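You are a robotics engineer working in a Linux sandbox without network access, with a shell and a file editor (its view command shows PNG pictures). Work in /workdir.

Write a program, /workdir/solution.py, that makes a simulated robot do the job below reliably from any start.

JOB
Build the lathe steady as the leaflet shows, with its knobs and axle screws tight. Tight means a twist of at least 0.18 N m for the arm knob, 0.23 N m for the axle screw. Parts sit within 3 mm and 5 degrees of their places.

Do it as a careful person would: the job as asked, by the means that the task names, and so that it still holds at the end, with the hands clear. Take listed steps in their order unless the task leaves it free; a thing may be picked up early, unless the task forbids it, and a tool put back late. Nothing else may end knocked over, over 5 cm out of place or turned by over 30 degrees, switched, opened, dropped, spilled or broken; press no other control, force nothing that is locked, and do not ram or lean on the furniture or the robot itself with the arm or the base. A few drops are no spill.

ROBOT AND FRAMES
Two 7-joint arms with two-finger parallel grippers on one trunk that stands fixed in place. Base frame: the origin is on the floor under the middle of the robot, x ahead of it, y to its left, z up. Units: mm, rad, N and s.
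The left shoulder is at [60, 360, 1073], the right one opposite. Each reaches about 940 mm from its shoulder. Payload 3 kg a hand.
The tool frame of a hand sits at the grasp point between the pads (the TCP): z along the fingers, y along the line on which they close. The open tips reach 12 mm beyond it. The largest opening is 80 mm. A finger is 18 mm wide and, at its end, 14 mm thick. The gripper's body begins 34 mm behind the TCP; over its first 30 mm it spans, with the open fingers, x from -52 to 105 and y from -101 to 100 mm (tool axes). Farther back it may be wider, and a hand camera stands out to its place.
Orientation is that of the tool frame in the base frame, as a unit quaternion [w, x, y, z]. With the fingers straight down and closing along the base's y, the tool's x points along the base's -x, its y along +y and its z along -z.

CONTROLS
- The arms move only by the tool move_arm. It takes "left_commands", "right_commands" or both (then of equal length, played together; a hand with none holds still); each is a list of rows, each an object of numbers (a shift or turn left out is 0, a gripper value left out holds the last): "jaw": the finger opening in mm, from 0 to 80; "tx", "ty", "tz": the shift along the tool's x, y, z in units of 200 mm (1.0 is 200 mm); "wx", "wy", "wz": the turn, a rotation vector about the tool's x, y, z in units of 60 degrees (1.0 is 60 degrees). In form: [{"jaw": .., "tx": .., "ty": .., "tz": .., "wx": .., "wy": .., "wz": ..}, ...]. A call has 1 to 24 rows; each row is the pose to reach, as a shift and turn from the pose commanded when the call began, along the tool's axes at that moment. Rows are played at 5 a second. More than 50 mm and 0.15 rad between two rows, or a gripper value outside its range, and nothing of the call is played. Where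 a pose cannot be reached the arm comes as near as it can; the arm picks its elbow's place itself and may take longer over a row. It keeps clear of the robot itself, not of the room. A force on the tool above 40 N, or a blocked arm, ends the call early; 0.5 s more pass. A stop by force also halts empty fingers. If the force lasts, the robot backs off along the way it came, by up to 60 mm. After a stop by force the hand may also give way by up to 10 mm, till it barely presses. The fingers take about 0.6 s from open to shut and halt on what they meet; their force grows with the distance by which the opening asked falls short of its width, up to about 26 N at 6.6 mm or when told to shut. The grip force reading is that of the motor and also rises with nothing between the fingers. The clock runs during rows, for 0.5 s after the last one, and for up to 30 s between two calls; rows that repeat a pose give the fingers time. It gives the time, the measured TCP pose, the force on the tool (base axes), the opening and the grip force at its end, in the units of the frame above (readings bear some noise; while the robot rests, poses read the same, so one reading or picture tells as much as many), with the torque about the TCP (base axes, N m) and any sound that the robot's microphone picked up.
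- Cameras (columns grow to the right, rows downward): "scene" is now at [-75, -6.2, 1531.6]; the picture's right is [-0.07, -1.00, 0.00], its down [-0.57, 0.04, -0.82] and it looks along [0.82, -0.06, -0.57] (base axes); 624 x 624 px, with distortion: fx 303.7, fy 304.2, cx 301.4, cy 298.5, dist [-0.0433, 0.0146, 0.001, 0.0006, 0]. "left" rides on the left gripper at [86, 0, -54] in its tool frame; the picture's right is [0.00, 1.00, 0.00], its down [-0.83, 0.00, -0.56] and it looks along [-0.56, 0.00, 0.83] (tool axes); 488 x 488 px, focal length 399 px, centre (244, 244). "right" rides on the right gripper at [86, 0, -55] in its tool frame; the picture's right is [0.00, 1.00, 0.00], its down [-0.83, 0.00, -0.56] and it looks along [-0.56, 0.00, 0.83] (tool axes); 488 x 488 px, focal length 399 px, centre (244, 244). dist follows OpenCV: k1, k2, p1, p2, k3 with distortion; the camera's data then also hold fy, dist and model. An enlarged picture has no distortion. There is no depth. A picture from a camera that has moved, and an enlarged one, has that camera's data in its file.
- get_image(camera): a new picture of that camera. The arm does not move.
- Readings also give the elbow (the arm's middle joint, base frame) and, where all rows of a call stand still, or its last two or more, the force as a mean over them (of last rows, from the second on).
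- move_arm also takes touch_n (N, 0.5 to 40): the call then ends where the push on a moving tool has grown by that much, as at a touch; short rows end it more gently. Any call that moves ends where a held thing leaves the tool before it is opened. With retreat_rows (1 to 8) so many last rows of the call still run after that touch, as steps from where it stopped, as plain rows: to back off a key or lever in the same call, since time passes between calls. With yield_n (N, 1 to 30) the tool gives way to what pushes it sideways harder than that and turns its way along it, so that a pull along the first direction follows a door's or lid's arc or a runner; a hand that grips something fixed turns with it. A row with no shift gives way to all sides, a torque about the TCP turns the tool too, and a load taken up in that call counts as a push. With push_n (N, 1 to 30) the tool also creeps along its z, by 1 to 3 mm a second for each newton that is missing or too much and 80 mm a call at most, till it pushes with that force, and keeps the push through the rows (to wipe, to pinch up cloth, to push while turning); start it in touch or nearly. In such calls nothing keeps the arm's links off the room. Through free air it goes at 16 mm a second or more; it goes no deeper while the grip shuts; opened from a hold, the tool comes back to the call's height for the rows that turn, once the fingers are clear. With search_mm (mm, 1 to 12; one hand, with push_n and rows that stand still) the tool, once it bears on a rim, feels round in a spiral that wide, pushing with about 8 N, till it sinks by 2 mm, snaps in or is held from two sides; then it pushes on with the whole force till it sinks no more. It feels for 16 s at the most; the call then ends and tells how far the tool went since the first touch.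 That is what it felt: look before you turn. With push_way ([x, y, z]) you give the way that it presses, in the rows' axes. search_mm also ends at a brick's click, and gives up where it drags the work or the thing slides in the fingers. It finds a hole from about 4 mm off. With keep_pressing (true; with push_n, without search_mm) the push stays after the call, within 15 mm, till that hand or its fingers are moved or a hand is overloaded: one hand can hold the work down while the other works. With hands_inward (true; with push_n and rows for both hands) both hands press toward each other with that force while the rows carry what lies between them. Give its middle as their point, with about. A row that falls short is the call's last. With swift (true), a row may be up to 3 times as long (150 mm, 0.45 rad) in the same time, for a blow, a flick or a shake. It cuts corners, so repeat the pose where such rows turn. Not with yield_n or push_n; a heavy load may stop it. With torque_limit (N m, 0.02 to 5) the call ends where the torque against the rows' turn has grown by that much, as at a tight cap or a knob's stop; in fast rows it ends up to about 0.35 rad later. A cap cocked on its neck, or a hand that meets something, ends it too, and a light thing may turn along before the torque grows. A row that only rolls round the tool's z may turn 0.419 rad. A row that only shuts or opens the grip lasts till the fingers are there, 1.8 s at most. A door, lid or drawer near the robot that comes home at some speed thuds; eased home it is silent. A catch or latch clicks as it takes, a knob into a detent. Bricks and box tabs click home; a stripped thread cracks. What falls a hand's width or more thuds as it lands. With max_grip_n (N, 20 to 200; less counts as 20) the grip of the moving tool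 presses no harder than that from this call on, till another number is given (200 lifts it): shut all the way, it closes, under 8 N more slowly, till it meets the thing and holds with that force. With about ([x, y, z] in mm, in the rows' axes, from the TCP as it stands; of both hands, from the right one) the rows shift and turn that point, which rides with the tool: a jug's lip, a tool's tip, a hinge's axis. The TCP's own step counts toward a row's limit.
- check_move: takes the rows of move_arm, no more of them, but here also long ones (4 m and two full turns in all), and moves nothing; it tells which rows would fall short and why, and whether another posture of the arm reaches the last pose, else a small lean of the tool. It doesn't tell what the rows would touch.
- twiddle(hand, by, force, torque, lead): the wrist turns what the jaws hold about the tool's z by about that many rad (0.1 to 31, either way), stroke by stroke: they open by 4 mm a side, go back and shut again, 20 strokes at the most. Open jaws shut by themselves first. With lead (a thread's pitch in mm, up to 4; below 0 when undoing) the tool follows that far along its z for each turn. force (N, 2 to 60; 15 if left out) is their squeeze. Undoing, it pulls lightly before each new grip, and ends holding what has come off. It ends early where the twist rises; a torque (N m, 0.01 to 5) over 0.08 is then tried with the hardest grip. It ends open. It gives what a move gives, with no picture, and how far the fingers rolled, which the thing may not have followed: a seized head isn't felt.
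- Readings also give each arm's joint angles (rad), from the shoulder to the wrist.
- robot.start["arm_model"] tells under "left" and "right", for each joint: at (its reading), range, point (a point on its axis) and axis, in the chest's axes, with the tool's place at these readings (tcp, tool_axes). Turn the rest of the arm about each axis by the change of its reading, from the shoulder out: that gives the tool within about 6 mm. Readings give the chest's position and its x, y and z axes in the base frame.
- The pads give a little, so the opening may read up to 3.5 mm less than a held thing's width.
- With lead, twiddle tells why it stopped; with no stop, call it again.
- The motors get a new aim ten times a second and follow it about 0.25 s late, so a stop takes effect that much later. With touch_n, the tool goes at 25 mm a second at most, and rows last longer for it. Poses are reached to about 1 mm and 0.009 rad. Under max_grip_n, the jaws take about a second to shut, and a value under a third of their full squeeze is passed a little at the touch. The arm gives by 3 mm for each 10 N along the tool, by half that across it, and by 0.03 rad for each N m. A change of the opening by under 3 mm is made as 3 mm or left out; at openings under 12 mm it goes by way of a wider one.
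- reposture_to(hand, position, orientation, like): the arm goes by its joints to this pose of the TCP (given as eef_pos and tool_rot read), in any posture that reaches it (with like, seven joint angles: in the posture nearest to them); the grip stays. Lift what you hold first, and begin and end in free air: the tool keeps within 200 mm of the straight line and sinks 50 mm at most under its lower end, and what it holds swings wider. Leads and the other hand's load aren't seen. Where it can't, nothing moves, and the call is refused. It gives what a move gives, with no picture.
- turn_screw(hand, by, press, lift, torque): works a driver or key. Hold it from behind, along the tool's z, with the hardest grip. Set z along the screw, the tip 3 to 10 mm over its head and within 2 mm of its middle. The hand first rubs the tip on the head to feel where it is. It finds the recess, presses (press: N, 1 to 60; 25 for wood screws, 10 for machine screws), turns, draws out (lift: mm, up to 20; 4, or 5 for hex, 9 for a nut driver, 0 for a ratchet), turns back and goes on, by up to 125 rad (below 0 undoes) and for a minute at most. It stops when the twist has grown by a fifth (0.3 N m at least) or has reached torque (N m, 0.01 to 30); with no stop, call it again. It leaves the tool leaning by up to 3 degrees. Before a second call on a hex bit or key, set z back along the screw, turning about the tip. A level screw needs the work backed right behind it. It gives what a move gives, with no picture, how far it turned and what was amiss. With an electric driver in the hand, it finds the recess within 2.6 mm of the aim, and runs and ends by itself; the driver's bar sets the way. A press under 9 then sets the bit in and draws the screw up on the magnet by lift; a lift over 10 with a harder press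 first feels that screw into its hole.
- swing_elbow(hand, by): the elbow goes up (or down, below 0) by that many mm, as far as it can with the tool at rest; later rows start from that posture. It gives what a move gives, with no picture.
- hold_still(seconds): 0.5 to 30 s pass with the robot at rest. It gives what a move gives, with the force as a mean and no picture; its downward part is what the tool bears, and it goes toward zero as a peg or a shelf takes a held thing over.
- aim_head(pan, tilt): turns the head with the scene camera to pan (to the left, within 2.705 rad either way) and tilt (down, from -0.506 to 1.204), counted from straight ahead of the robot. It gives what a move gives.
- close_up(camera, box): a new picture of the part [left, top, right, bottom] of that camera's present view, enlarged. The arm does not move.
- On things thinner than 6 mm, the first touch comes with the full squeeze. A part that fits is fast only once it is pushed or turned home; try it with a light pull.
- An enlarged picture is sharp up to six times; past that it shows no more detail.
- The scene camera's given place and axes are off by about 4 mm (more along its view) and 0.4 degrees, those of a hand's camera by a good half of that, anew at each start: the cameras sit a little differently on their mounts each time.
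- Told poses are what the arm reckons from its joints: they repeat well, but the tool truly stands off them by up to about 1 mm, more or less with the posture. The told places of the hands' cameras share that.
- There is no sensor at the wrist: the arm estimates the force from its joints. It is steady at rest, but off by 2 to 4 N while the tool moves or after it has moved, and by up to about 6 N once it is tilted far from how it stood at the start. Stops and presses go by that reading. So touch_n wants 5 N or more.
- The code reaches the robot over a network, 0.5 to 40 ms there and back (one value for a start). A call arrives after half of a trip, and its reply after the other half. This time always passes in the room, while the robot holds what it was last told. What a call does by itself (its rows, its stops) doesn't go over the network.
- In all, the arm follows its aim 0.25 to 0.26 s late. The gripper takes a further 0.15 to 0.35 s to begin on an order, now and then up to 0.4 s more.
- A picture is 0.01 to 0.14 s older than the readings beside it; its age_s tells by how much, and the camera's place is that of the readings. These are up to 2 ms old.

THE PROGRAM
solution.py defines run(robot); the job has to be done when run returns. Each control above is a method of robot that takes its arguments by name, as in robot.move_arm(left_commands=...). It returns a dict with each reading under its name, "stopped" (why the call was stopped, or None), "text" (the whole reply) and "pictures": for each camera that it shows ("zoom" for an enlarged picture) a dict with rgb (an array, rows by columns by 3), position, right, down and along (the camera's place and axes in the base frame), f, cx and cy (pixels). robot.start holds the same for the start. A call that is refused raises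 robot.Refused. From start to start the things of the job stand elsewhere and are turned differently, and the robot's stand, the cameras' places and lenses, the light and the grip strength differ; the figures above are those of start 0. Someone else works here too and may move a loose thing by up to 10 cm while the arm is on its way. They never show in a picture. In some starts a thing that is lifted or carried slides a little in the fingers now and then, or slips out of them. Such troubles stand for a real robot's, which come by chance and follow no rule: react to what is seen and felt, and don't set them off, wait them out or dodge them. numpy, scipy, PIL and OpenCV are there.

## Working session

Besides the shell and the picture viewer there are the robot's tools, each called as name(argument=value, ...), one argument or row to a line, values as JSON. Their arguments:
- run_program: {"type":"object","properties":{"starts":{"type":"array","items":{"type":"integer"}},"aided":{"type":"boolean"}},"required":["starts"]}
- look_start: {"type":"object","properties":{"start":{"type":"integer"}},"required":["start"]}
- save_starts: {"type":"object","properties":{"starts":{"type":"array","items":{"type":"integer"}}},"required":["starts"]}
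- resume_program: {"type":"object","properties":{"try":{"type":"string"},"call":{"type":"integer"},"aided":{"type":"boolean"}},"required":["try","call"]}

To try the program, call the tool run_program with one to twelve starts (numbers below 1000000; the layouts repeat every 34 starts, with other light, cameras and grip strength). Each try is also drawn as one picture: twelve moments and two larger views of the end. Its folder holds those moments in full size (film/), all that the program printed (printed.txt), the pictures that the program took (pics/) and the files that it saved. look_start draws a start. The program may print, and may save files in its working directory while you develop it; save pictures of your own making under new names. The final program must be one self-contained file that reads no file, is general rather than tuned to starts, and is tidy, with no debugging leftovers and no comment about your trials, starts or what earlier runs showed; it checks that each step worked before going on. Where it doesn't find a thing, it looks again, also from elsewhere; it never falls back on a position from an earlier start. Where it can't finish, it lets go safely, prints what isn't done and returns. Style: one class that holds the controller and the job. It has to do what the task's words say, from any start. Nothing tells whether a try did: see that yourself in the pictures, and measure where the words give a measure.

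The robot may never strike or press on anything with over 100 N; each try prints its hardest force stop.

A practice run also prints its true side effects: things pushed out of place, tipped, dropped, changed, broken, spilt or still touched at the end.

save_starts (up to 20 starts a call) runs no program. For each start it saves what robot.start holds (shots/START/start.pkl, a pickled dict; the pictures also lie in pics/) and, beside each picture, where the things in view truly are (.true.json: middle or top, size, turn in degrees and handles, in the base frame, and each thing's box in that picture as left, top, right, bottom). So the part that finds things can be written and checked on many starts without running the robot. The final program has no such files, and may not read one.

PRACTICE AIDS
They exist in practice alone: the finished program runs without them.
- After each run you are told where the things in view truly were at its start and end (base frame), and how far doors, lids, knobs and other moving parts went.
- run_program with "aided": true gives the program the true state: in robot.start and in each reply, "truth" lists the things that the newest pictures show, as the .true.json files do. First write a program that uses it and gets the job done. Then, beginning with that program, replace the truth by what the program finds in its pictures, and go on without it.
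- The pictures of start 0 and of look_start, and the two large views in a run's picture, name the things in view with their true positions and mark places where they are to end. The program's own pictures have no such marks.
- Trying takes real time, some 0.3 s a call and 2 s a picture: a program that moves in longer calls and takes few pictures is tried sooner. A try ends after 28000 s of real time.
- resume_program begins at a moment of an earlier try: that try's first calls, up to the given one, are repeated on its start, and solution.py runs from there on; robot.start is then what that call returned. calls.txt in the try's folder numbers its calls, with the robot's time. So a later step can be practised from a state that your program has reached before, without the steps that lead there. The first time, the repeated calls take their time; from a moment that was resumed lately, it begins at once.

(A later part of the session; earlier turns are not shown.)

```bash
cd /workdir; cat src/g_ctrl.py | sed -n 1,520p
```

```text
# ---------------------------------------------------------------- the robot at work

BENCH_LEVEL, SURVEY_HEIGHT, HOVER = 749.0, 1210.0, 55.0
PARKED = {hand: tool_pose([500, 420 * side, 1040], 0) for hand, side in SIDES.items()}
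LOOKING_DOWN = np.array([[0, -1, 0], [-1, 0, 0], [0, 0, -1.0]])
STATIONS = (("left", 65), ("left", 260), ("left", 455), ("right", -520), ("right", -325), ("right", -130))
TILES = [[left, top, left + 174, top + 174] for top in (0, 174) for left in (70, 244)]
ROW_KEYS = ("tx", "ty", "tz", "wx", "wy", "wz")
ORDER = ("foot", "arm", "washer", "knob", "axle", "wheel", "screw")
THREAD_START = {"knob": 6.2, "screw": 4.5}
WIGGLE = ((1, 0), (2, 0), (2, 0), (0, 0), (-2, 0), (-2, 0), (-1, 2), (1, 2), (1, 0), (1, -2), (-1, -2), (0, 0), (0, 0), (0, 0))
PECKS = ((0, 0), (1.8, 0), (-1.8, 0), (0, 1.7), (0, -1.7), (3.6, 0), (-3.6, 0))
PITCH, KNOB_TORQUE, SCREW_TORQUE, STROKE = 1.0, 0.3, 0.33, deg(300)


class Builder:
    """Drives the robot and keeps what is known about the bench. A step that goes wrong raises RuntimeError."""

    def __init__(self, robot):
        self.robot, self.state, self.cameras = robot, robot.start, {}
        for hand in HANDS:
            picture = robot.start["pictures"][hand]
            left, _, right = np.linalg.svd(np.c_[picture["right"], picture["down"], picture["along"]])
            self.cameras[hand] = Bag(frame=inverse(self.tool(hand)) @ pose(picture["position"], left @ right),
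                                     f=picture["f"], centre=np.array([picture["cx"], picture["cy"]]) - 0.5)
        self.bench = np.full(MAP_SIZE, BENCH_LEVEL + 130, np.float32)
        self.board = self.ring = self.home = self.key = self.held = self.attempt = self.unchecked = None
        self.loose, self.fitted, self.snug, self.tight = [], {}, set(), set()
        self.flops, self.phantoms, self.resets, self.unsure = [], [], [], False

    # ------------------------------------------------------------ moving

    def call(self, control, **arguments):
        reply = getattr(self.robot, control)(**arguments)
        if "left_eef_pos" in reply:
            self.state = reply
        return reply

    def tool(self, hand):
        rotation = Rotation.from_quat(np.roll(self.state[hand + "_tool_rot"], -1))
        return pose(self.state[hand + "_eef_pos"], rotation.as_matrix())

    def jaw(self, hand):
        return self.state[hand + "_gripper_width"]

    def roll(self, hand):
        return self.state[hand + "_joint angles"][6]

    def move(self, hand, rows, **options):
        """Plays rows. Gives the reason if they were cut short."""
        return self.call("move_arm", **{hand + "_commands": rows}, **options)["stopped"]

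    def play(self, hand, frames, jaw=None, **options):
        """Moves a hand through poses. Gives the reason if it was stopped."""
        frames = [row for before, frame in zip([self.tool(hand), *frames], frames) for row in line(before, frame)]
        for first in range(0, len(frames), 24):
            steps = inverse(self.tool(hand)) @ np.array(frames[first:first + 24])
            rows = [dict(zip(ROW_KEYS, np.r_[step[:3, 3] / 200, turn_vector(step[:3, :3]) / deg(60)].tolist()),
                         **({} if jaw is None else {"jaw": float(jaw)})) for step in steps]
            stopped = self.move(hand, rows, **options)
            if stopped:
                return stopped
        return None

    def glide(self, hand, target, step=45.0, settle=0, **options):
        """Moves a hand in a straight line, in rows of at most `step`, and rests there for `settle` rows."""
        return self.play(hand, line(self.tool(hand), target, step) + [target] * settle, **options)

    def set_jaw(self, hand, opening):
        for _ in range(2):
            if not self.move(hand, [{"jaw": float(opening)}] * 2):
                break

    def lower(self, hand, target, touch=10.0, stages=((25, 15), (8, 4), (0, 1.5)), up=UP):
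        """Goes down to a pose in stages (height, step), which evens out the arm's errors.

        Gives the height at which the tool ends, which is more than zero after a touch.
        """
        for height, step in stages:
            if self.glide(hand, shifted(target, up * height), step, touch_n=touch):
                break
        return (self.tool(hand) - target)[:3, 3] @ up

    def withdraw(self, hand, height=HOVER, up=UP):
        """Goes straight up: slowly at first, and at rest in the end."""
        start = self.tool(hand)
        heights = [*np.arange(4, 13, 4), *np.linspace(12, height, int(height / 20) + 2)[1:], height, height]
        return self.play(hand, [shifted(start, up * rise) for rise in heights])

    def tangled(self, hand):
        """Whether an arm's joints stand otherwise than they would with the elbow up."""
        return abs(self.roll(hand) - posture(hand, self.tool(hand))[2]) > 0.4

    def untangle(self, hand):
        """Brings an arm that has run into its joint limits back to the posture in which it began."""
        if self.tangled(hand) or not np.isfinite(strain(hand, self.tool(hand))):
            self.glide(hand, shifted(self.tool(hand), UP * max(0, BENCH_LEVEL + 260 - self.tool(hand)[2, 3])))
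            self.call("reposture_to", hand=hand, position=PARKED[hand][:3, 3].tolist(),
                      orientation=np.roll(Rotation.from_matrix(PARKED[hand][:3, :3]).as_quat(), 1).tolist(),
                      like=self.robot.start[hand + "_joint angles"])

    def travel(self, hand, target, jaw=None):
        """Takes a hand to a pose, over everything that stands in between. The other hand makes room."""
        other = HANDS[hand == "left"]
        if target is not PARKED[hand] and np.linalg.norm((self.tool(other) - PARKED[other])[:3, 3]) > 30:
            self.travel(other, PARKED[other])
        if self.tangled(hand):
            self.call("swing_elbow", hand=hand, by=300)
        start, body = self.tool(hand), [HAND, fingers(0, np.ceil(max(self.jaw(hand), jaw or 0)), 9)]
        if self.holds(hand):
            body.append(apply(self.held.part, MODELS[self.held.kind].skin))
        floor = np.maximum(widen(self.heights(), 10), BENCH_LEVEL + 20)
        for level in np.arange(min(start[2, 3], target[2, 3]), 1200, 15):
            first, last = (shifted(frame, UP * max(0, level - frame[2, 3])) for frame in (start, target))
            path = sweep(hand, first, last, self.roll(hand))
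            if headroom(floor, path, np.vstack(body)).min() > 10:
                break
        else:
            first, last = start, target
            path = sweep(hand, first, last, self.roll(hand))
        stopped = first[2, 3] > start[2, 3] and self.glide(hand, first)
        stopped = stopped or self.play(hand, [*path[4::4], last, last], jaw)
        stopped = stopped or last[2, 3] > target[2, 3] and self.glide(hand, target, settle=2)
        miss = inverse(self.tool(hand)) @ target
        if stopped or np.linalg.norm(miss[:3, 3]) > 8 or np.linalg.norm(turn_vector(miss[:3, :3])) > 0.08:
            raise RuntimeError(f"the {hand} hand did not get where it was sent ({stopped or 'out of reach'})")

    # ------------------------------------------------------------ what stands where

    def holds(self, hand):
        return self.held is not None and self.held.hand == hand

    def ground(self):
        """Height map of all that a loose part can lie on."""
        return self.bench if self.board is None else build_up(self.bench, solids_of(self.steady()))

    def steady(self):
        """The ring and the parts on it."""
        return [Bag(kind="ring", pose=self.ring)] + [Bag(kind=kind, pose=self.ring @ frame)
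                                                     for (kind, _), frame in self.fitted.items()]

    def heights(self, *without):
        """Height map of everything but these things and what is held."""
        skipped = {id(thing) for thing in (*without, self.held and self.held.thing, None)}
        return build_up(self.ground(), solids_of(thing for thing in [*self.loose, self.key] if id(thing) not in skipped))

    def forget(self, thing):
        self.loose = [other for other in self.loose if other is not thing]

    def bias(self, tools):
        """A cost for tool poses like those that have failed."""
        return sum(6.0 * ((np.linalg.norm((tools - flop)[:, :3, 3], axis=1) < 20)
                          & (np.linalg.norm((tools - flop)[:, :3, :3], axis=(1, 2)) < 0.45)) for flop in self.flops)

    # ------------------------------------------------------------ looking

    def look(self, hand, box=None, screen=None):
        """A shot from a hand's camera, of its whole view or of a box in it."""
        reply = self.call("close_up", camera=hand, box=box) if box else self.call("get_image", camera=hand)
        picture, tool = reply["pictures"]["zoom" if box else hand], self.tool(hand)
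        blinds = finger_blocks(self.jaw(hand))
        if self.holds(hand):
            blinds += [placed(self.held.part, solid) for solid in MODELS[self.held.kind].solids]
        image = np.asarray(picture["rgb"], np.float32)
        return Bag(frame=tool @ self.cameras[hand].frame, f=picture["f"], image=image, size=np.array(image.shape[1::-1]),
                   centre=np.array([picture["cx"], picture["cy"]]) - 0.5, tool=tool, jaw=self.jaw(hand),
                   blinds=[placed(tool, solid) for solid in blinds], screen=screen)

    def box_around(self, hand, point, radius):
        """The box in a hand's view around a point that is given in the tool's frame."""
        camera = self.cameras[hand]
        side = int(2 * camera.centre[0] + 1)
        half = int(np.clip(radius * scale_at(camera, point), side / 12, side / 2))
        middle = np.clip(project(camera, point), half, side - half).astype(int)
        return [*(middle - half).tolist(), *(middle + half).tolist()]

    def look_down_from(self, hand, x, y):
        """Holds a hand's camera high over a place, looking straight down and turned no more than the wrist needs."""
        tools = np.array([pose([x, y, SURVEY_HEIGHT], turn(UP * yaw) @ LOOKING_DOWN) @ inverse(self.cameras[hand].frame)
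                          for yaw in deg([0, 8, -8, 16, -16, 24, -24, 32, -32])])
        self.travel(hand, tools[np.isfinite(strain(hand, tools)).argmax()], 80)

    def seek_ring(self):
        """Finds the ring anywhere on the bench."""
        for hand, x, y in (("right", 690, -100), ("left", 690, 100), ("right", 690, -300), ("left", 620, 0)):
            self.look_down_from(hand, x, y)
            found = find_ring(self.look(hand), assembly(self.fitted), BENCH_LEVEL)
            if found.match > 0.45:
                self.ring = found.pose if self.board is None else shifted(found.pose, UP * (self.ring - found.pose)[2, 3])
                return
        raise RuntimeError("the ring is not in sight")

    def calibrate(self, hand):
        """Measures how a camera sits on its hand, from two opposite views of the ring."""
        outward = (self.ring[:3, 3] - SHOULDERS[hand]) * [1, 1, 0]
        spot, fits = self.ring[:3, 3] + UP * 190 - unit(outward) * max(0, np.linalg.norm(outward) - 750), []
        for yaw, jaw in ((90, 70), (-90, 20)):
            self.travel(hand, tool_pose(spot, bearing(outward) + SIDES[hand] * deg(yaw)), jaw)
            shot, found = self.look(hand), Bag(pose=self.ring)
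            for reach in (8, 2):
                found = fit([shot], MODELS["ring"].layers, found.pose, [4, 4, 4, 0.01, 0.01, 0.01], reach)
            if found.match < 0.45:
                raise RuntimeError("the ring is not where it was seen")
            fits.append(found)
        result = calibrate(fits, self.cameras[hand].frame)
        if np.linalg.norm((result.mount - self.cameras[hand].frame)[:3, 3]) > 10:
            raise RuntimeError(f"the {hand} camera could not be calibrated")
        self.cameras[hand].frame = result.mount
        self.ring = level_pose(result.ring[:3, 3], bearing(result.ring[:3, 0]))

    def tour(self, stations, shift=(0, 0)):
        """Enlarged shots straight down from stations along the bench."""
        found = []
        for hand, y in stations:
            self.look_down_from(hand, self.home[0, 3] - 80 + shift[0], self.home[1, 3] + 12 + y + shift[1])
            found.append([self.look(hand, box) for box in TILES])
        return found

    def stations_near(self, *frames):
        return [(hand, y) for hand, y in STATIONS if any(abs(self.home[1, 3] + 12 + y - frame[1, 3]) < 190 for frame in frames)]

    def get_bearings(self):
        """Calibrates the cameras and finds the ring, the board, the key and the loose parts."""
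        self.seek_ring()
        for hand in ("right", "left"):
            self.calibrate(hand)
        self.home = self.ring
        stations = self.tour(STATIONS)
        tiles = sum(stations, [])
        board = fit(tiles, MODELS["board"].layers, self.ring @ level_pose([-12.5, 0, 0], np.pi / 2), [8, 8, 0, 0, 0, 0.02], 8,
                    slack=SLACK).pose
        self.board, self.bench = board, bench_heights(board)
        stand = board @ level_pose(KEY_BLOCK * [1, 1, 0] + UP * 2, np.pi / 2)
        self.key = Bag(kind="key", pose=fit_key(tiles, board, stand).pose, stowed=True)
        self.bench = build_up(self.bench, [solid for view in self.take_stock(stations) for solid in cloth_solids(view)])

    def take_stock(self, stations):
        """Checks the loose parts that these shots show and looks for those that are missing. Gives the plan views."""
        tiles, ground = sum(stations, []), self.ground()
        screen, relief = build_up(ground, solids_of([self.key])), terrain(ground)
        for tile in tiles:
            tile.screen, tile.tones = screen, tones(tile, ground, self.board[2, 3])
        views = [mosaic(shots, self.board[2, 3] + 6) for shots in stations]
        for thing in list(self.loose):
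            if any(in_view(tile, centre_of(thing), -1) for tile in tiles):
                seen = examine(thing.kind, facing(tiles, centre_of(thing)), thing.pose, relief, 4)
                self.forget(thing)
                self.loose += [seen] * (seen.merit > 0.55)
        fixed = [solid for solid in solids_of([self.key, *self.steady()]) if not getattr(solid, "bore", 0)]
        racks = [placed(self.board, solid) for solid in MODELS["board"].solids[1:]]
        for (known, least), kind in product(((fixed + racks, SURE), (fixed, 0.3)), COUNTS):
            if self.missing(kind):
                found = find_parts(kind, self.missing(kind), tiles, views, relief, known + solids_of(self.loose))
                self.loose += [thing for thing in found if thing.merit > least and not self.disproved(thing)]
        return views

    def missing(self, kind):
        return COUNTS[kind] - sum(thing.kind == kind for thing in self.loose + self.steady())

    def disproved(self, thing):
        """Whether a doubtful find is one that a closer look has not borne out before."""
        return thing.merit < SURE and any(np.linalg.norm(centre_of(thing) - place) < 20 for place in self.phantoms)

    def inspect(self, thing):
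        """Keeps a doubtful find only if it is seen again from straight above."""
        centre = centre_of(thing)
        hand = HANDS[int(centre[1] < 0)]
        self.look_down_from(hand, min(centre[0], 760), centre[1])
        seen = self.recognise(hand, thing, self.box_around(hand, apply(inverse(self.tool(hand)), centre), 100))
        if seen and seen.merit > 0.4:
            thing.pose, thing.merit = seen.pose, max(seen.merit, SURE)
        else:
            self.forget(thing)
            self.phantoms.append(centre)

    def search_for(self, kind):
        """Looks the bench over, from more and more places, till a loose part of a kind is known."""
        for shift in (None, (70, -40), (0, 0), (-70, 95)):
            if shift:
                self.take_stock(self.tour(STATIONS, shift))
            for thing in [thing for thing in self.loose if thing.kind == kind and thing.merit < SURE]:
                self.inspect(thing)
            if any(thing.kind == kind for thing in self.loose):
                return
        self.phantoms = []
        raise RuntimeError(f"no {kind} is in sight")

    def sight_ring(self, hand):
        """The fit of the ring, which may have been dragged or turned, from where a hand is."""
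        shot, layers, doubt = self.look(hand, screen=self.heights()), assembly(self.fitted), [3, 3, 0.1, 0, 0, 0.03]
        best = fit([shot], layers, self.ring, doubt, 4)
        for guess in level_guesses(shot, layers, self.ring, self.tool(hand)[:3, 3]) if best.match < 0.8 else []:
            found = fit([shot], layers, guess, doubt, 4)
            best = found if found.match > best.match + 0.04 else best
        return Bag(pose=best.pose, match=best.match, shot=shot)

    def see_ring(self, hand):
        """Corrects the ring's pose from where a hand is. Gives the shot."""
        found = self.sight_ring(hand)
        if found.match < 0.45:
            raise RuntimeError("the ring is not where it was")
        self.ring = found.pose
        return found.shot

    def see_seated(self, hand, kind, index):
        """Corrects the poses of the ring and of a part on it from where a hand is. Gives whether the part is there."""
        shot, shape, frame = self.see_ring(hand), MODELS[kind], self.fitted[kind, index]
        shot.screen = build_up(self.bench, solids_of(Bag(kind=key[0], pose=self.ring @ other)
                                                     for key, other in self.fitted.items() if key[1] != index))
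        if kind == "arm":
            return self.see_arm(shot, index)
        expected = self.seat_in(shot, kind, index) @ frame
        doubt = [0.5, 0.5, 2, 0, 0, 0.15] if kind in THREAD_START else [3, 3, 0.1, 0, 0, 0.1]
        starts = [level_pose(UP * z, deg(spin)) for spin in (0, 20, 40) for z in (0, 3)] if kind == "knob" else [np.eye(4)]
        found = best_of(fit([shot], shape.layers, expected @ start, doubt, 3, shape.middle) for start in starts)
        if found.match < 0.45 or np.linalg.norm((found.pose - expected)[:2, 3]) > 2.5:
            return False
        if kind in THREAD_START:
            moved = frame @ inverse(expected) @ found.pose
            self.fitted[kind, index] = level_pose(np.r_[frame[:2, 3], moved[2, 3]], bearing(moved[:3, 0]))
        if kind == "wheel":
            self.fitted[kind, index] = shifted(frame, (inverse(self.ring) @ found.pose - frame)[:3, 3] * [1, 1, 0])
        if kind in ("washer", "knob"):
            self.see_arm(shot, index)
        return True

    def see_arm(self, shot, index):
        """Corrects the pose of an arm, which slides and swings till it is clamped. Gives whether it is there."""
        arm, focus = self.fitted["arm", index], (*seat_of("washer", index, self.fitted)[:2, 3], 100)
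        around, own = (assembly(self.fitted, lambda key: (key == ("arm", index)) == muted) for muted in (True, False))
        found = fit([shot], around, self.ring, [1.5, 1.5, 0, 0, 0, 0.01], 3, focus=focus)
        ring = found.pose if found.match > 0.5 else self.ring
        found = best_of(fit([shot], own, ring @ pose(arm[:3, 0] * slide), [3, 3, 0.1, 0, 0, 0.1], 3, arm[:3, 3])
                        for slide in (0, -6, 6))
        moved = inverse(ring) @ found.pose @ arm
        there = found.match > 0.55 and abs((inverse(arm) @ moved)[1, 3]) < 2
        if there:
            self.fitted["arm", index] = moved
        return there

    def seat_in(self, shot, kind, index):
        """The ring's pose as the surroundings of one seat show it."""
        focus = (*seat_of(kind, index, self.fitted)[:2, 3], 60 if kind in BARS else 30)
        found = fit([shot], assembly(self.fitted), self.ring, [0.7, 0.7, 0, 0, 0, 0], 1.5, focus=focus)
        return found.pose if found.match > 0.5 and found.seen > 30 else self.ring

    def recognise(self, hand, thing, box=None):
        """The fit of a loose part from where a hand is, or None if its place is hidden from there."""
        kind, ground = thing.kind, self.ground()
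        shot, relief = self.look(hand, box, self.heights(thing)), terrain(ground)
        if in_sight(shot, apply(thing.pose, MODELS[kind].skin)).mean() < 0.3:
            return None
        shot.tones = tones(shot, ground, self.board[2, 3])
        seen = examine(kind, [shot], thing.pose, relief, 5)
        if seen.merit < 0.6:
            rotations = attitudes(kind, [0] if kind in (*DISCS, "knob") else [], 20) + [thing.pose[:3, :3]]
            seen = max(seen, identify(kind, [shot], centre_of(thing), rotations, relief), key=lambda found: found.merit)
        return seen

    def see_loose(self, hand, thing):
        """Corrects a loose part's pose from where a hand is, unless it is hidden from there."""
        seen = self.recognise(hand, thing)
        if seen and seen.merit < (0.3 if thing.kind == "screw" else 0.4):
            self.forget(thing)
            self.phantoms.append(centre_of(thing))
            raise RuntimeError(f"the {thing.kind} is not where it was")
        thing.pose = (seen or thing).pose

    def see_held(self):
        """Checks the grip and measures how the part lies in the fingers, in which it may have slid or swung."""
        held = self.check_grip()
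        shape, grasped = MODELS[held.kind], apply(inverse(held.part), UP * 5)
        size = np.ptp(shape.skin, axis=0).max()
        shot = self.look(held.hand, self.box_around(held.hand, apply(held.part, shape.middle), 10 + size / 2))
        shot.frame, shot.blinds = self.cameras[held.hand].frame, finger_blocks(shot.jaw)
        best = fit([shot], shape.layers, held.part, held.grip.doubt, 4, grasped)
        swings = {"key": sorted(range(-75, 76, 15), key=abs), "screw": ()}.get(held.kind, (0, 12, -12))
        for angle, slide in product(swings, (0, 6)):
            if best.match < (0.8 if held.kind in DISCS else 0.6):
                start = turned(shifted(held.part, UP * slide), [0, deg(angle), 0], UP * 5)
                found = fit([shot], shape.layers, start, [3, 0.3, 3, 0.01, 0.12, 0.01], 4 + size / 15, grasped)
                best = found if found.match > max(best.match + 0.12, 0.6) and found.seen > 40 else best
        if best.match > 0.4:
            held.part = best.pose

    # ------------------------------------------------------------ taking and setting down

    def check_grip(self):
        held = self.held
        if not held.grip.reading[0] < self.jaw(held.hand) < held.grip.reading[1]:
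            self.held = None
            self.set_jaw(held.hand, max(held.origin.opening, self.jaw(held.hand)))
            raise RuntimeError(f"the {held.kind} is not in the fingers")
        return held

    def seize(self, thing, stance, tool, up=UP):
        """Goes down to a tool pose and closes the fingers on a thing."""
        hand, grip = stance.hand, stance.grip
        if self.lower(hand, tool, up=up) > 2.5:
            raise RuntimeError(f"the hand was stopped on its way down to the {thing.kind}")
        self.set_jaw(hand, 0)
        self.held = Bag(thing=thing, kind=thing.kind, hand=hand, grip=grip, part=grip.part,
                        origin=Bag(hand=hand, grip=grip, tool=tool, opening=stance.opening))
        self.check_grip()

    def release(self, opening, up=UP):
        """Lets go and draws back."""
        hand, self.held = self.held.hand, None
        self.set_jaw(hand, opening)
        if self.withdraw(hand, up=up):
            raise RuntimeError("the hand was caught as it drew back")

    def adapted(self, stance, thing, frame, part):
        """A stance made to suit a part's pose on the bench and its pose in the hand, or None if there is no room for that.

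        The hand turns along with the part if it can; else it only shifts.
        """
        middle, planned = MODELS[thing.kind].middle, stance.tool
        turning = nearest_twin(thing.kind, frame, planned @ part) @ inverse(part)
        shifting = shifted(planned, apply(frame, middle) - apply(planned @ part, middle))
        if np.abs(apply(turning, fingers(0, 40, 99)) - apply(planned, fingers(0, 40, 99))).max() < 1.5:
            return Bag(**{**vars(stance), "tool": turning})
        room, swung = margins(self.heights(thing)), np.linalg.norm(turn_vector(turning[:3, :3].T @ planned[:3, :3]))
        for tool, fair in ((turning, angle_between(turning[:3, 2], planned[:3, 2]) < 0.2), (shifting, swung < 0.15)):
            cost, opening = tightness(room, tool[None], stance.grip.width)
            if fair and np.isfinite(cost[0] + strain(stance.hand, tool)):
                return Bag(**{**vars(stance), "tool": tool, "opening": opening[0]})
        return None

    def pick(self, thing, planned):
        """Lifts a loose part. Does not, and gives False, if a closer look shows that it lies too differently."""
        hand, kind, self.attempt = planned.hand, thing.kind, planned.tool
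        self.travel(hand, shifted(planned.tool, UP * HOVER), planned.opening)
        self.see_loose(hand, thing)
        stance = self.adapted(planned, thing, thing.pose, planned.grip.part)
        if not stance:
            return False
        tool = stance.tool
        if abs(stance.opening - self.jaw(hand)) > 2 or np.linalg.norm((tool - planned.tool)[:3]) > 4:
            self.travel(hand, shifted(tool, UP * HOVER), stance.opening)
        self.seize(thing, stance, tool)
        if self.withdraw(hand):
            raise RuntimeError(f"the {kind} did not come away")
        self.check_grip()
        return True

    def set_down(self, stance):
        """Sets the held part down on the bench."""
        held, rest, self.attempt = self.held, stance.tool @ stance.grip.part, stance.tool
        self.travel(held.hand, shifted(stance.tool, UP * HOVER))
        self.see_held()
        height = self.lower(held.hand, (self.adapted(stance, held.thing, rest, held.part) or stance).tool, 8.0)
        if height > 6 and stance is not held.origin:
            raise RuntimeError(f"the place for the {held.kind} is not free")
        held.thing.pose = lowered(held.kind, self.tool(held.hand) @ held.part, terrain(self.ground()))
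        self.release(stance.opening)

    def push(self, thing, push):
        """Pushes or drags a loose part along with the shut fingers and looks where it ends."""
        hand, before, self.attempt = push.hand, centre_of(thing), push.tool
        self.travel(hand, shifted(push.tool, UP * HOVER), 0)
        self.see_loose(hand, thing)
        if np.linalg.norm(centre_of(thing) - before) < 3:
            height = self.lower(hand, push.tool, 6.0, ((25, 15), (12, 4), (-push.spare, 1.5)))
            if height > (9 if push.on_top else 1.5):
                raise RuntimeError(f"the hand was stopped on its way down to the {thing.kind}")
            if push.on_top:
                start, end = (shifted(tool, UP * max(height - 3, -push.spare)) for tool in (push.tool, push.end))
                self.play(hand, [start, start, *line(start, end, 3)])
            else:
                self.glide(hand, push.end, 4, touch_n=10)
                self.glide(hand, shifted(self.tool(hand), unit((push.tool - push.end)[:3, 3]) * 6))
            self.withdraw(hand)
            self.flops.append(push.tool)
            self.take_stock(self.tour(self.stations_near(push.end)))

    def shift(self, plan):
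        """Brings a loose part to another place on the bench."""
        if hasattr(plan, "push"):
            self.push(plan.thing, plan.push)
        elif self.pick(plan.thing, plan.pick):
            self.set_down(plan.put)

    # ------------------------------------------------------------ choosing what to do

    def picks(self, thing, choices, room, hands=HANDS):
        """The ways to take a thing with one of some grips, or with none given by pinching it, for each hand that has any."""
        frames, choices = (thing.pose[None], pinches(thing)) if choices is None else (twins(thing.kind, thing.pose), choices)
        found = {hand: stances(hand, frames, choices, room, 0.0, self.bias) for hand in hands}
        return {hand: picks for hand, picks in found.items() if picks}

    def pick_cost(self, thing, choices, room, hands=HANDS):
        return min((pick.cost + pick.grip.cost for picks in self.picks(thing, choices, room, hands).values()
                    for pick in picks.values()), default=np.inf)

    def plan_direct(self, thing, goals, room):
        """The best plan that takes a thing with one grip to one of the goals, which are stances by hand."""
        return cheapest(plan for goal in goals for hand, puts in goal.items()
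                        for picks in self.picks(thing, [put.grip for put in puts.values()], room, [hand]).values()
                        for plan in pairings(picks, puts))

    def plan_detour(self, thing, tilts, sequel, hands=HANDS, reach=800, keep_out=(), pinch=False):
        """The best plan that sets a thing down, with the first of the tilts that serves, within reach of one of the hands.

        sequel(thing, room) is the cost of going on from there.
        """
        heights = self.heights(thing)
        room = margins(heights)
        picks = {hand: varied(own) for hand, own in self.picks(thing, None if pinch else grips(thing.kind), room).items()}
        if not picks:
            return None

        def rank(middles):
            spans = [np.min([np.hypot(*(middles - SHOULDERS[hand])[:, :2].T) for hand in group], 0) for group in (picks, hands)]
            return (sum(np.where(span < reach, (np.maximum(span - 620, 0) / 180) ** 2, np.inf) for span in spans)
                    + np.linalg.norm(middles - centre_of(thing), axis=1) / 400
                    + 2.0 * (apply(inverse(self.board), middles)[:, 0] < -150))
```

```bash
cd /workdir; cat src/g_ctrl.py | sed -n 520,1030p
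```

```text
        ample, taken = margins(widen(heights, 2)), build_up(heights, [*keep_out, *self.reserved(self.ring)])
        for tilt in tilts:
            plan = plan_setting_down(thing.kind, picks, resting_places(thing.kind, tilt, self.board, taken, rank), room, self.bias,
                                     lambda rest: sequel(Bag(kind=thing.kind, pose=rest), ample))
            if plan:
                return Bag(**vars(plan), thing=thing, index=None)
        return None

    def reserved(self, ring):
        """The room in which a loose part would be hemmed in by the finished steady."""
        return [placed(ring, solid) for solid in STEADY_ROOM]

    def plan_clearing(self, thing, keep_out):
        """A plan that takes a thing out of some solids."""
        plans = (self.plan_detour(thing, REST_TILTS[thing.kind], lambda *_: 0.0, keep_out=keep_out, pinch=pinch)
                 for pinch in (False, True))
        return next(filter(None, plans), None)

    def plans_to_free(self, thing):
        """Plans for a thing that cannot be gripped: its neighbours are moved away, or it is pinched or pushed out of its corner."""
        def distance(other):
            return np.linalg.norm(centre_of(other) - centre_of(thing))

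        room, choices = margins(self.heights(thing)), grips(thing.kind)
        neighbours = sorted((other for other in self.loose if 0 < distance(other) < 130), key=distance)
        clearings = (self.plan_clearing(other, [cylinder(130, 0, 2000, centre_of(thing)[:2])]) for other in neighbours)
        if self.pick_cost(thing, choices, margins(self.heights(*self.loose))) < self.pick_cost(thing, choices, room):
            yield from clearings
        yield self.plan_detour(thing, REST_TILTS[thing.kind], lambda moved, room: self.pick_cost(moved, choices, room), pinch=True)
        push = plan_push(thing, room, self.bias, lambda frame: self.pick_cost(Bag(kind=thing.kind, pose=frame), choices, room))
        yield push and Bag(thing=thing, push=push, index=None)
        yield from clearings

    def plans(self, kind):
        """Moves toward mounting a part, the most direct first: to its seat `index` or, with none, to a better place."""
        things, room = [thing for thing in self.loose if thing.kind == kind], margins(self.heights())
        goals = {index: {hand: stances(hand, twins(kind, self.ring @ seat_of(kind, index, self.fitted)), grips(kind, True),
                                       room, None, self.bias) for hand in HANDS}
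                 for index in range(COUNTS[kind]) if (kind, index) not in self.fitted}
        hands = [hand for hand in HANDS if any(goal[hand] for goal in goals.values())]
        if not hands:
            raise RuntimeError(f"the seat of the {kind} is out of reach")
        options, rooms = {index: [] for index in goals}, [margins(self.heights(thing)) for thing in things]
        for (thing, room), (index, goal) in product(zip(things, rooms), goals.items()):
            plan = self.plan_direct(thing, [goal], room)
            options[index] += [Bag(**vars(plan), thing=thing, index=index)] if plan else []
        yield cheapest(min(filter(None, options.values()), key=len, default=[]))

        def mounting(thing, room):
            return getattr(self.plan_direct(thing, goals.values(), room), "cost", np.inf)

        def handing_over(thing, room):
            return self.pick_cost(thing, grips(kind), room, hands)

        def standing_up(thing, room):
            return self.pick_cost(thing, [grip for grip in grips(kind) if grip.across and -64 < grip.family[0] <= 0], room, hands)

        yield cheapest(filter(None, [self.plan_detour(thing, REST_TILTS[kind][:1], mounting, hands) for thing in things]))
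        for thing, room in zip(things, rooms):
            if handing_over(thing, room) == np.inf:
                yield self.plan_detour(thing, REST_TILTS[kind][:1], handing_over, hands, 900)
            if kind in ("axle", "knob"):
                yield self.plan_detour(thing, [99 if kind == "axle" else 90], standing_up, hands)
        for thing in things:
            yield from self.plans_to_free(thing)

    def plan(self, kind):
        plan = next(filter(None, self.plans(kind)), None)
        if not plan:
            raise RuntimeError(f"no {kind} can be taken as it lies")
        return plan

    # ------------------------------------------------------------ mounting

    def add(self, kind):
        """Mounts one more part of a kind."""
        for _ in range(10):
            self.place_ring()
            self.search_for(kind)
            plan = self.plan(kind)
            if plan.index is None:
                self.shift(plan)
            elif self.pick(plan.thing, plan.pick):
                self.mount(plan.index, plan.put)
                return
        raise RuntimeError(f"no {kind} could be brought to its seat")

    def mount(self, index, stance):
        """Puts the held part on its seat, lets go and checks it."""
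        held, self.attempt = self.held, stance.tool
        hand, kind, rise = held.hand, held.kind, max(stance.grip.rise, THREAD_START.get(held.kind, 0.0))
        hover = shifted(stance.tool, UP * (HOLDS[kind].entry - stance.grip.rise + 35))
        if kind in BARS:  # a bar hides its own seat, which is therefore seen from one side
            hover = min((hover @ pose([0, side, 0]) for side in (55, -55)), key=lambda tool: posture(hand, tool)[0])
        for _ in range(3):
            self.travel(hand, hover)
            self.see_held()
            seat = self.seat_in(self.see_ring(hand), kind, index) @ seat_of(kind, index, self.fitted)
            frame = nearest_twin(kind, seat, stance.tool @ held.part)
            if self.insert(hand, shifted(frame, UP * rise) @ inverse(held.part), HOLDS[kind].entry - rise, kind):
                break
            self.withdraw(hand, hover[2, 3] - self.tool(hand)[2, 3])
        else:
            raise RuntimeError(f"the {kind} would not go on its seat")
        if kind == "knob":
            self.stroke(hand, push_n=5)
        self.forget(held.thing)
        seat = shifted(seat_of(kind, index, self.fitted), UP * THREAD_START.get(kind, 0.0))
        self.fitted[kind, index] = nearest_twin(kind, seat, inverse(self.ring) @ self.tool(hand) @ held.part)
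        self.unchecked = hand, kind, index
        self.release(stance.opening)
        self.confirm(*self.unchecked)

    def insert(self, hand, target, depth, kind):
        """Lowers the held part through the last `depth` mm of its way, feeling for the opening. Gives whether it is home."""
        stages = ((depth + 14, 12), (depth + 3, 4), (-0.5, 1.5))
        if kind == "screw":
            for offset in PECKS:
                aim = shifted(target, turn(UP * bearing(target[:3, 2])) @ [*offset, 0])
                if self.lower(hand, aim, 6.0, stages[any(offset):]) < depth - 4:
                    return True
                self.glide(hand, shifted(self.tool(hand), UP * 10), 5)
            return False
        height, push = self.lower(hand, target, 8.0, stages), 15 if kind == "foot" else 8
        enough = depth - 7 if kind in DISCS else 2.2
        if max(2.2, depth - 3) < height < depth + 3:
            self.move(hand, [{}] * 3, push_n=push, search_mm=3)
        elif 1.2 < height < depth - 3 and (height > enough or kind not in DISCS):
            self.move(hand, [{"ty": side / 200, "wz": angle / 60} for side, angle in WIGGLE], push_n=push)
        home = (self.tool(hand) - target)[2, 3] < enough
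        if height > 1.2 and kind in (*BARS, *DISCS):  # the fingertips may bear on the seat, where they would catch as they open
            self.glide(hand, shifted(self.tool(hand), UP * 1.5))
        return home

    def confirm(self, hand, kind, index):
        """Looks, if need be from several sides, whether a part sits on its seat."""
        above = apply(self.ring @ self.fitted[kind, index], UP * (MODELS[kind].height + 60))
        there = np.linalg.norm(self.tool(hand)[:3, 3] - above) < 70 and self.see_seated(hand, kind, index)
        for yaw in deg([45, -45, 110, -110]):
            tool = tool_pose(above, bearing(above - SHOULDERS[hand]) + yaw)
            if not there and np.isfinite(strain(hand, tool)):
                self.travel(hand, tool, 70)
                there = self.see_seated(hand, kind, index)
        self.unchecked = None
        if not there:
            del self.fitted[kind, index]
            self.snug.discard((kind, index))
            self.tight.discard((kind, index))
            raise RuntimeError(f"the {kind} does not sit on its seat")

    def grip_seated(self, kind, index, choices):
        """Closes a hand on a part that sits on the ring. Gives the stance."""
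        thing = Bag(kind=kind, pose=self.ring @ self.fitted[kind, index])
        others = [other for other in self.steady() if not np.array_equal(other.pose, thing.pose)]
        room = margins(build_up(self.bench, solids_of(others + self.loose)))
        stance = cheapest(pick for picks in self.picks(thing, choices, room).values() for pick in picks.values())
        if not stance:
            raise RuntimeError(f"the {kind} on the ring is out of reach")
        self.travel(stance.hand, shifted(stance.tool, UP * HOVER), stance.opening)
        self.confirm(stance.hand, kind, index)
        frame = nearest_twin(kind, self.ring @ self.fitted[kind, index], stance.tool @ stance.grip.part)
        if np.linalg.norm((self.tool(stance.hand) - stance.tool)[:3, :3]) > 0.1:
            self.travel(stance.hand, shifted(stance.tool, UP * HOVER), stance.opening)
        self.seize(thing, stance, frame @ stance.grip.tool)
        self.held = None
        return stance

    def slot_offset(self, index):
        """How far an arm stands along its slot from where it belongs."""
        return (inverse(seat_of("arm", index, {})) @ self.fitted["arm", index])[0, 3]

    def misplaced(self, index):
        """Whether an arm needs to be set right. More is put up with once it is clamped."""
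        miss = np.linalg.norm((seat_of("axle", index, self.fitted) - seat_of("axle", index, {}))[:3, 3])
        clamped = ("knob", index) in self.tight
        return (abs(self.slot_offset(index)) > 1.5 and (miss > 2.6 or not clamped) and ("axle", index) not in self.fitted
                and self.resets.count((index, clamped)) < (2 if clamped else 5))

    def centre_arm(self, index):
        """Slides an arm along its slot till the stud is in the middle."""
        self.resets.append((index, False))
        stance = self.grip_seated("arm", index, grips("arm", True))
        way = -self.slot_offset(index) * (self.ring @ self.fitted["arm", index])[:3, 0]
        self.lower(stance.hand, shifted(self.tool(stance.hand), way), 8.0, ((2, 1), (0, 0.7)))
        self.fitted["arm", index] = seat_of("arm", index, self.fitted)
        self.set_jaw(stance.hand, stance.opening)
        self.withdraw(stance.hand)
        self.confirm(stance.hand, "arm", index)

    # ------------------------------------------------------------ tightening

    def stroke(self, hand, step=0.4, **options):
        """Turns what a hand grips clockwise for as far as the wrist goes. Gives the reason if it was stopped."""
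        angle = max(0.05, SIDES[hand] * (self.roll(hand) - ROLL_MIDDLE) + STROKE / 2)
        turns = np.linspace(0, angle, min(24, int(np.ceil(angle / step))) + 1)[1:]
        rows = [{"wz": float(a / deg(60)), "tz": float(PITCH * a / (2 * np.pi) / 200)} for a in turns]
        return self.move(hand, rows, **options)

    def wind_back(self, stance, spot):
        """Lets go, turns the wrist back by whole sixths of a turn and grips again with the tool at a spot."""
        hand = stance.hand
        self.set_jaw(hand, stance.opening)
        back = deg(60) * np.floor((ROLL_RANGE - 0.1 - SIDES[hand] * (self.roll(hand) - ROLL_MIDDLE)) / deg(60))
        yaw = attitude(self.tool(hand))[0]
        self.move(hand, [{"wz": float(-a / deg(60))} for a in np.linspace(0, back, int(back / 0.4) + 2)[1:]])
        self.glide(hand, tool_pose(spot, yaw + back))
        self.set_jaw(hand, 0)

    def tighten_knob(self, index):
        """Runs a knob down in long strokes till the twist rises, then has it drawn tight."""
        seat = seat_of("knob", index, self.fitted)
        stance = self.grip_seated("knob", index, grips("knob", True)[:1])
        hand, rise, tight = stance.hand, (self.fitted["knob", index] - seat)[2, 3], False
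        try:
            for _ in range(16):
                before = self.roll(hand)
                stopped = self.stroke(hand, 0.4 if rise > 2 else 0.25, torque_limit=0.26 if rise > 2 else 0.18)
                rise = max(0.0, rise - PITCH * abs(self.roll(hand) - before) / (2 * np.pi))
                if stopped:
                    reply = self.call("twiddle", hand=hand, by=0.8, torque=KNOB_TORQUE, lead=PITCH)
                    tight = "torque asked" in (reply["stopped"] or "")
                    if tight:
                        break
                self.wind_back(stance, apply(self.ring @ seat, stance.grip.tool[:3, 3] + UP * rise))
        finally:
            self.fitted["knob", index] = shifted(seat, UP * rise * (not tight))
            self.set_jaw(hand, stance.opening)
            self.withdraw(hand)
        if not tight:
            raise RuntimeError("the knob did not draw tight")
        self.tight.add(("knob", index))
        self.confirm(hand, "knob", index)
        if (self.fitted["knob", index] - seat)[2, 3] > 2.5:
            self.tight.remove(("knob", index))
            raise RuntimeError("the knob is not down on its washer")

    def ease_knob(self, index):
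        """Undoes a knob far enough to free its arm, unless the ring turns along with it."""
        self.resets.append((index, True))
        stance = self.grip_seated("knob", index, grips("knob", True)[:1])
        hand, before = stance.hand, bearing(self.ring[:3, 0])
        self.tight.remove(("knob", index))
        self.move(hand, [{"wz": -angle / 60} for angle in range(3, 25, 3)])
        self.see_ring(hand)
        if abs(wrap(bearing(self.ring[:3, 0]) - before)) < deg(10):
            self.move(hand, [{"wz": -angle / 60, "tz": -PITCH * angle / 360 / 200} for angle in range(12, 97, 12)])
        self.set_jaw(hand, stance.opening)
        self.withdraw(hand)
        self.confirm(hand, "knob", index)

    def start_screw(self, index):
        """Runs a screw in between the fingertips, leaving the tightening to the key."""
        seat = seat_of("screw", index, self.fitted)
        stance = self.grip_seated("screw", index, [head_grip()])
        hand, rise, stops = stance.hand, THREAD_START["screw"], 0
        self.snug.add(("screw", index))
        for count in range(8):
            if count:
                self.wind_back(stance, apply(self.ring @ seat, stance.grip.tool[:3, 3] + UP * rise))
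            before = self.roll(hand)
            stops = stops + 1 if self.stroke(hand, **({"torque_limit": 0.26} if count else {"push_n": 5})) else 0
            rise = max(0.0, rise - PITCH * abs(self.roll(hand) - before) / (2 * np.pi))
            if stops == 2 or rise < 0.3:
                break
        self.fitted["screw", index] = shifted(seat, UP * rise)
        self.set_jaw(hand, stance.opening)
        self.withdraw(hand)
        self.confirm(hand, "screw", index)

    def take_key(self):
        """Draws the key out of its block, with the fingers along its shaft."""
        hand, grip = "right", key_grip(self.key.pose)
        for look in (True, False):
            tool = within_reach(hand, self.key.pose, grip.part, KEY_GRIP, 5)
            if look:
                self.travel(hand, shifted(tool, -tool[:3, 2] * HOVER), 45)
                self.see_key(hand)
        self.seize(self.key, Bag(hand=hand, grip=grip, opening=45), tool, -tool[:3, 2])
        self.key.stowed = False
        if self.withdraw(hand, 62, -tool[:3, 2]):
            raise RuntimeError("the key did not come out")

    def head_of(self, index, ring):
        return apply(ring @ self.fitted["screw", index], UP * MODELS["screw"].height)

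    def tighten_screw(self, index):
        """Drives a screw home with the key."""
        if self.held is None:
            self.take_key()
        hand, seat = self.held.hand, seat_of("screw", index, self.fitted)
        for _ in range(6):
            head = self.head_of(index, self.ring)
            yaw = bearing(head - SHOULDERS[hand]) + deg(45)
            self.travel(hand, tool_pose(head + UP * (KEY_GRIP + 35), yaw))
            self.see_held()
            if tilt_of(self.tool(hand) @ self.held.part) > deg(3):
                raise RuntimeError("the key has swung in the fingers")
            head = self.head_of(index, self.seat_in(self.see_ring(hand), "screw", index))
            tool = tool_pose(head, yaw)
            tool = shifted(tool, head - apply(tool, self.held.part[:3, 3]))
            if self.lower(hand, shifted(tool, UP * 6), 6.0, ((14, 8), (0, 3))) > 3:
                raise RuntimeError("the key was stopped above the screw")
            reply = self.call("turn_screw", hand=hand, by=60.0, press=10.0, lift=5.0, torque=SCREW_TORQUE)
            rise = max(0.0, (self.fitted["screw", index] - seat)[2, 3] - PITCH * reply.get("turned", 0) / (2 * np.pi))
            self.fitted["screw", index] = shifted(seat, UP * rise)
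            self.free_key(index)
            if "twist" in (reply["stopped"] or ""):
                self.tight.add(("screw", index))
                return
        raise RuntimeError("the screw did not draw tight")

    def free_key(self, index):
        """Eases the key out of a screw's socket, in which it jams unless it stands upright and free of twist."""
        held, level = self.held, self.head_of(index, self.ring)[2]
        key = self.tool(held.hand) @ held.part
        tip, straight = np.r_[key[:2, 3], min(key[2, 3], level - 3)], held.grip.part
        held.part = shifted(straight, (held.part - straight)[:3] @ [0, 0, KEY_GRIP, 1])
        for rounds in range(1, 4):
            upright = level_pose(tip, bearing(key[:3, 0]) + deg(3))
            sways = [heading(row * np.pi / 3) * deg(0.8) * rounds + UP * deg(3) * np.sin(row * np.pi / 2) for row in range(18)]
            frames = [shifted(turned(upright, sway, tip), UP * 0.7 * row) for row, sway in enumerate(sways)]
            self.play(held.hand, [upright @ inverse(held.part)] * 2 + [frame @ inverse(held.part) for frame in frames])
            self.glide(held.hand, shifted(upright, UP * 30) @ inverse(held.part), 8, settle=2)
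            found = self.sight_ring(held.hand)
            if found.match > 0.45 and np.linalg.norm((self.head_of(index, found.pose) - tip)[:2]) < 6:
                self.ring = found.pose
                return
            self.lower(held.hand, upright @ inverse(held.part), 6.0, ((8, 5), (0, 2)))
        self.withdraw(held.hand)

    def return_key(self):
        """Puts the key back into its block, turned as it was."""
        held, self.attempt = self.held, None
        hand, stood = held.hand, level_pose(self.key.pose[:3, 3], bearing(self.key.pose[:3, 0]))
        for _ in range(5):
            tool = within_reach(hand, stood, held.part, KEY_DEPTH, 2.5)
            up = (tool @ held.part)[:3, 2]
            self.travel(hand, shifted(tool, up * 75))
            self.see_held()
            board = fit([self.look(hand)], MODELS["board"].layers[2:], self.board, [1, 1, 0, 0, 0, 0], 2).pose
            tool = within_reach(hand, pose(apply(board, KEY_BLOCK - UP * KEY_DEPTH), stood[:3, :3]), held.part, KEY_DEPTH, 2.5)
            up = (tool @ held.part)[:3, 2]
            height = self.lower(hand, tool, 7.0, ((55, 10), (44, 4), (34, 1.5), (0, 3)), up)
            if 8 < height < KEY_DEPTH + 4:
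                feel = {"search_mm": 3} if height > KEY_DEPTH - 3 else {}
                self.move(hand, [{}] * (3 if feel else 12), push_n=8, push_way=(-up @ tool[:3, :3]).tolist(), **feel)
                height = (self.tool(hand) - tool)[:3, 3] @ up
            if height < 12:
                self.release(45, up)
                self.see_key(hand)
                return
            self.withdraw(hand, 62 - min(height, 45), up)
        raise RuntimeError("the key would not go into its block")

    def see_key(self, hand):
        """Corrects the key's pose in its block from where a hand is."""
        found = fit_key([self.look(hand)], self.board, self.key.pose)
        self.key.stowed = found.match > 0.3
        if not self.key.stowed:
            raise RuntimeError("the key is not in its block")
        self.key.pose = found.pose

    # ------------------------------------------------------------ the job

    def standing_in(self, solids):
        """The loose parts that reach into some solids."""
        mask = build_up(np.zeros(MAP_SIZE, np.float32), solids)
        return [thing for thing in self.loose if height_at(mask, apply(thing.pose, MODELS[thing.kind].skin)).any()]

    def hemmed_in(self, ring):
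        """The loose parts that would be hard to take beside the finished steady."""
        parts = [Bag(kind=kind, pose=ring @ seat_of(kind, index, {})) for kind in ORDER for index in range(COUNTS[kind])]
        room = margins(build_up(self.bench, solids_of([Bag(kind="ring", pose=ring), *parts])))
        return [thing for thing in self.standing_in(self.reserved(ring)) if self.pick_cost(thing, grips(thing.kind, True), room) > 8]

    def ring_goal(self):
        """The best pose for the ring, with the solids that it passes on the way there."""
        fixed, choices = build_up(self.bench, solids_of([self.key])), []
        for cost, goal in ring_places(self.ring, self.home, self.board)[:80]:
            lane = [placed(blend(self.ring, goal, share), solid) for share in (0, 0.33, 0.67, 1) for solid in RING_LANE]
            if fixed[build_up(np.zeros(MAP_SIZE, np.float32), lane) > 0].max() < self.board[2, 3] + 1:
                choices.append(Bag(cost=cost + 0.7 * len(self.standing_in(lane)), goal=goal, lane=lane))
        if not choices:
            raise RuntimeError("the ring has no room to move")
        return cheapest(choices).goal, cheapest(choices).lane

    def place_ring(self):
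        """Clears the room that the steady needs, and slides the ring a little if a seat is out of reach."""
        for _ in range(12):
            goal, lane = (self.ring, []) if ring_cost(self.ring, 798) < 99 else self.ring_goal()
            blockers = self.standing_in(lane) + (self.hemmed_in(goal) if len(self.fitted) < 2 else [])
            plan = next(filter(None, (self.plan_clearing(thing, lane + self.reserved(goal)) for thing in blockers)), None)
            if plan:
                self.shift(plan)
            elif not lane:
                return
            elif self.standing_in(lane):
                raise RuntimeError("a part is in the ring's way")
            else:
                self.slide_ring(goal)
        raise RuntimeError("the ring could not be brought within reach")

    def slide_ring(self, goal):
        others = solids_of([*self.loose, self.key])
        rooms = [margins(build_up(self.bench, others + solids_of([Bag(kind=kind, pose=ring @ frame) for (kind, _), frame in self.fitted.items()])
                                  + solids_of([Bag(kind="ring", pose=ring)])[1:])) for ring in (self.ring, goal)]
        choices = ring_grips()
        plan = cheapest(plan for hand in HANDS for plan in pairings(
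            *[stances(hand, ring[None], choices, room, 0.0, self.bias) for ring, room in zip((self.ring, goal), rooms)]))
        if not plan:
            raise RuntimeError("the ring cannot be gripped")
        stance, hand, self.attempt = plan.pick, plan.pick.hand, plan.pick.tool
        self.travel(hand, shifted(stance.tool, UP * HOVER), stance.opening)
        self.see_ring(hand)
        self.seize(Bag(kind="ring"), stance, self.ring @ stance.grip.tool)
        start, self.held = self.ring, None
        stopped = self.play(hand, [blend(start, goal, share) @ stance.grip.tool for share in np.linspace(0, 1, 16)[1:]], touch_n=25)
        self.ring = shifted(self.tool(hand) @ stance.grip.part, 0)
        self.ring = level_pose(np.r_[self.ring[:2, 3], start[2, 3]], bearing(self.ring[:3, 0]))
        self.set_jaw(hand, stance.opening)
        self.withdraw(hand)
        self.see_ring(hand)
        if stopped:
            raise RuntimeError("the ring met something")

    def regroup(self):
        """After a setback: frees the hands and looks again at the ring and at the place where it happened."""
        for hand in HANDS:
            if self.tool(hand)[2, 3] < BENCH_LEVEL + 150:
                self.withdraw(hand)
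            self.untangle(hand)
        if self.board is None:
            return
        if self.held:
            self.return_key() if self.held.kind == "key" else self.set_down(self.held.origin)
        stations = self.tour(self.stations_near(self.ring, self.ring if self.attempt is None else self.attempt))
        found = fit(sum(stations, []), assembly(self.fitted), self.ring, [5, 5, 0, 0, 0, 0.05], 10, slack=SLACK)
        if found.match > 0.45:
            self.ring = found.pose
        else:
            self.seek_ring()
        if self.unchecked:
            self.confirm(*self.unchecked)
        self.take_stock(stations)

    def persist(self, step, *arguments):
        """Carries out a step, and tries again after a setback."""
        for _ in range(6):
            try:
                if self.unsure:
                    self.regroup()
                    self.unsure = False
                return step(*arguments)
            except (RuntimeError, self.robot.Refused) as setback:
                print("Setback:", setback)
                self.unsure = True
                self.flops += [] if self.attempt is None else [self.attempt]
        raise RuntimeError("too many setbacks")

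    def next_step(self):
        """The first step of the leaflet that is still to do, with its arguments."""
        for kind, index in self.fitted:
            if kind == "arm" and self.misplaced(index):
                return self.ease_knob if ("knob", index) in self.tight else self.centre_arm, index
            if kind == "knob" and (kind, index) not in self.tight:
                return self.tighten_knob, index
            if kind == "screw" and (kind, index) not in self.snug:
                return self.start_screw, index
        for kind in ORDER:
            if sum(key[0] == kind for key in self.fitted) < COUNTS[kind]:
                return self.add, kind
        for index in range(len(STUDS)):
            if ("screw", index) not in self.tight:
                return self.tighten_screw, index
        return (self.return_key,) if self.held else None

    def build(self):
        self.persist(self.get_bearings)
        for _ in range(90):
            if self.next_step():
                self.persist(self.advance)

    def advance(self):
        if self.next_step():
            step, *arguments = self.next_step()
            step(*arguments)

    def wind_up(self):
        """Puts back what is still held and takes the hands away."""
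        if self.held:
            self.persist(self.return_key if self.held.kind == "key" else self.regroup)
        for hand in HANDS:
            self.travel(hand, PARKED[hand], 80)

    def undone(self):
        wanted = [(kind, index) for kind in ORDER for index in range(COUNTS[kind])]
        return ([f"{kind} {index + 1} is not mounted" for kind, index in wanted if (kind, index) not in self.fitted]
                + [f"{kind} {index + 1} is not tight" for kind, index in self.fitted
                   if kind in THREAD_START and (kind, index) not in self.tight]
                + ["the key is not in its block"] * bool(self.key and not self.key.stowed))


def run(robot):
    builder = Builder(robot)
    for stage in (builder.build, builder.wind_up):
        try:
            stage()
        except (RuntimeError, robot.Refused) as trouble:
            print("Giving up:", trouble)
    print("Not done: " + "; ".join(builder.undone()) if builder.undone() else "The lathe steady is built.")
```

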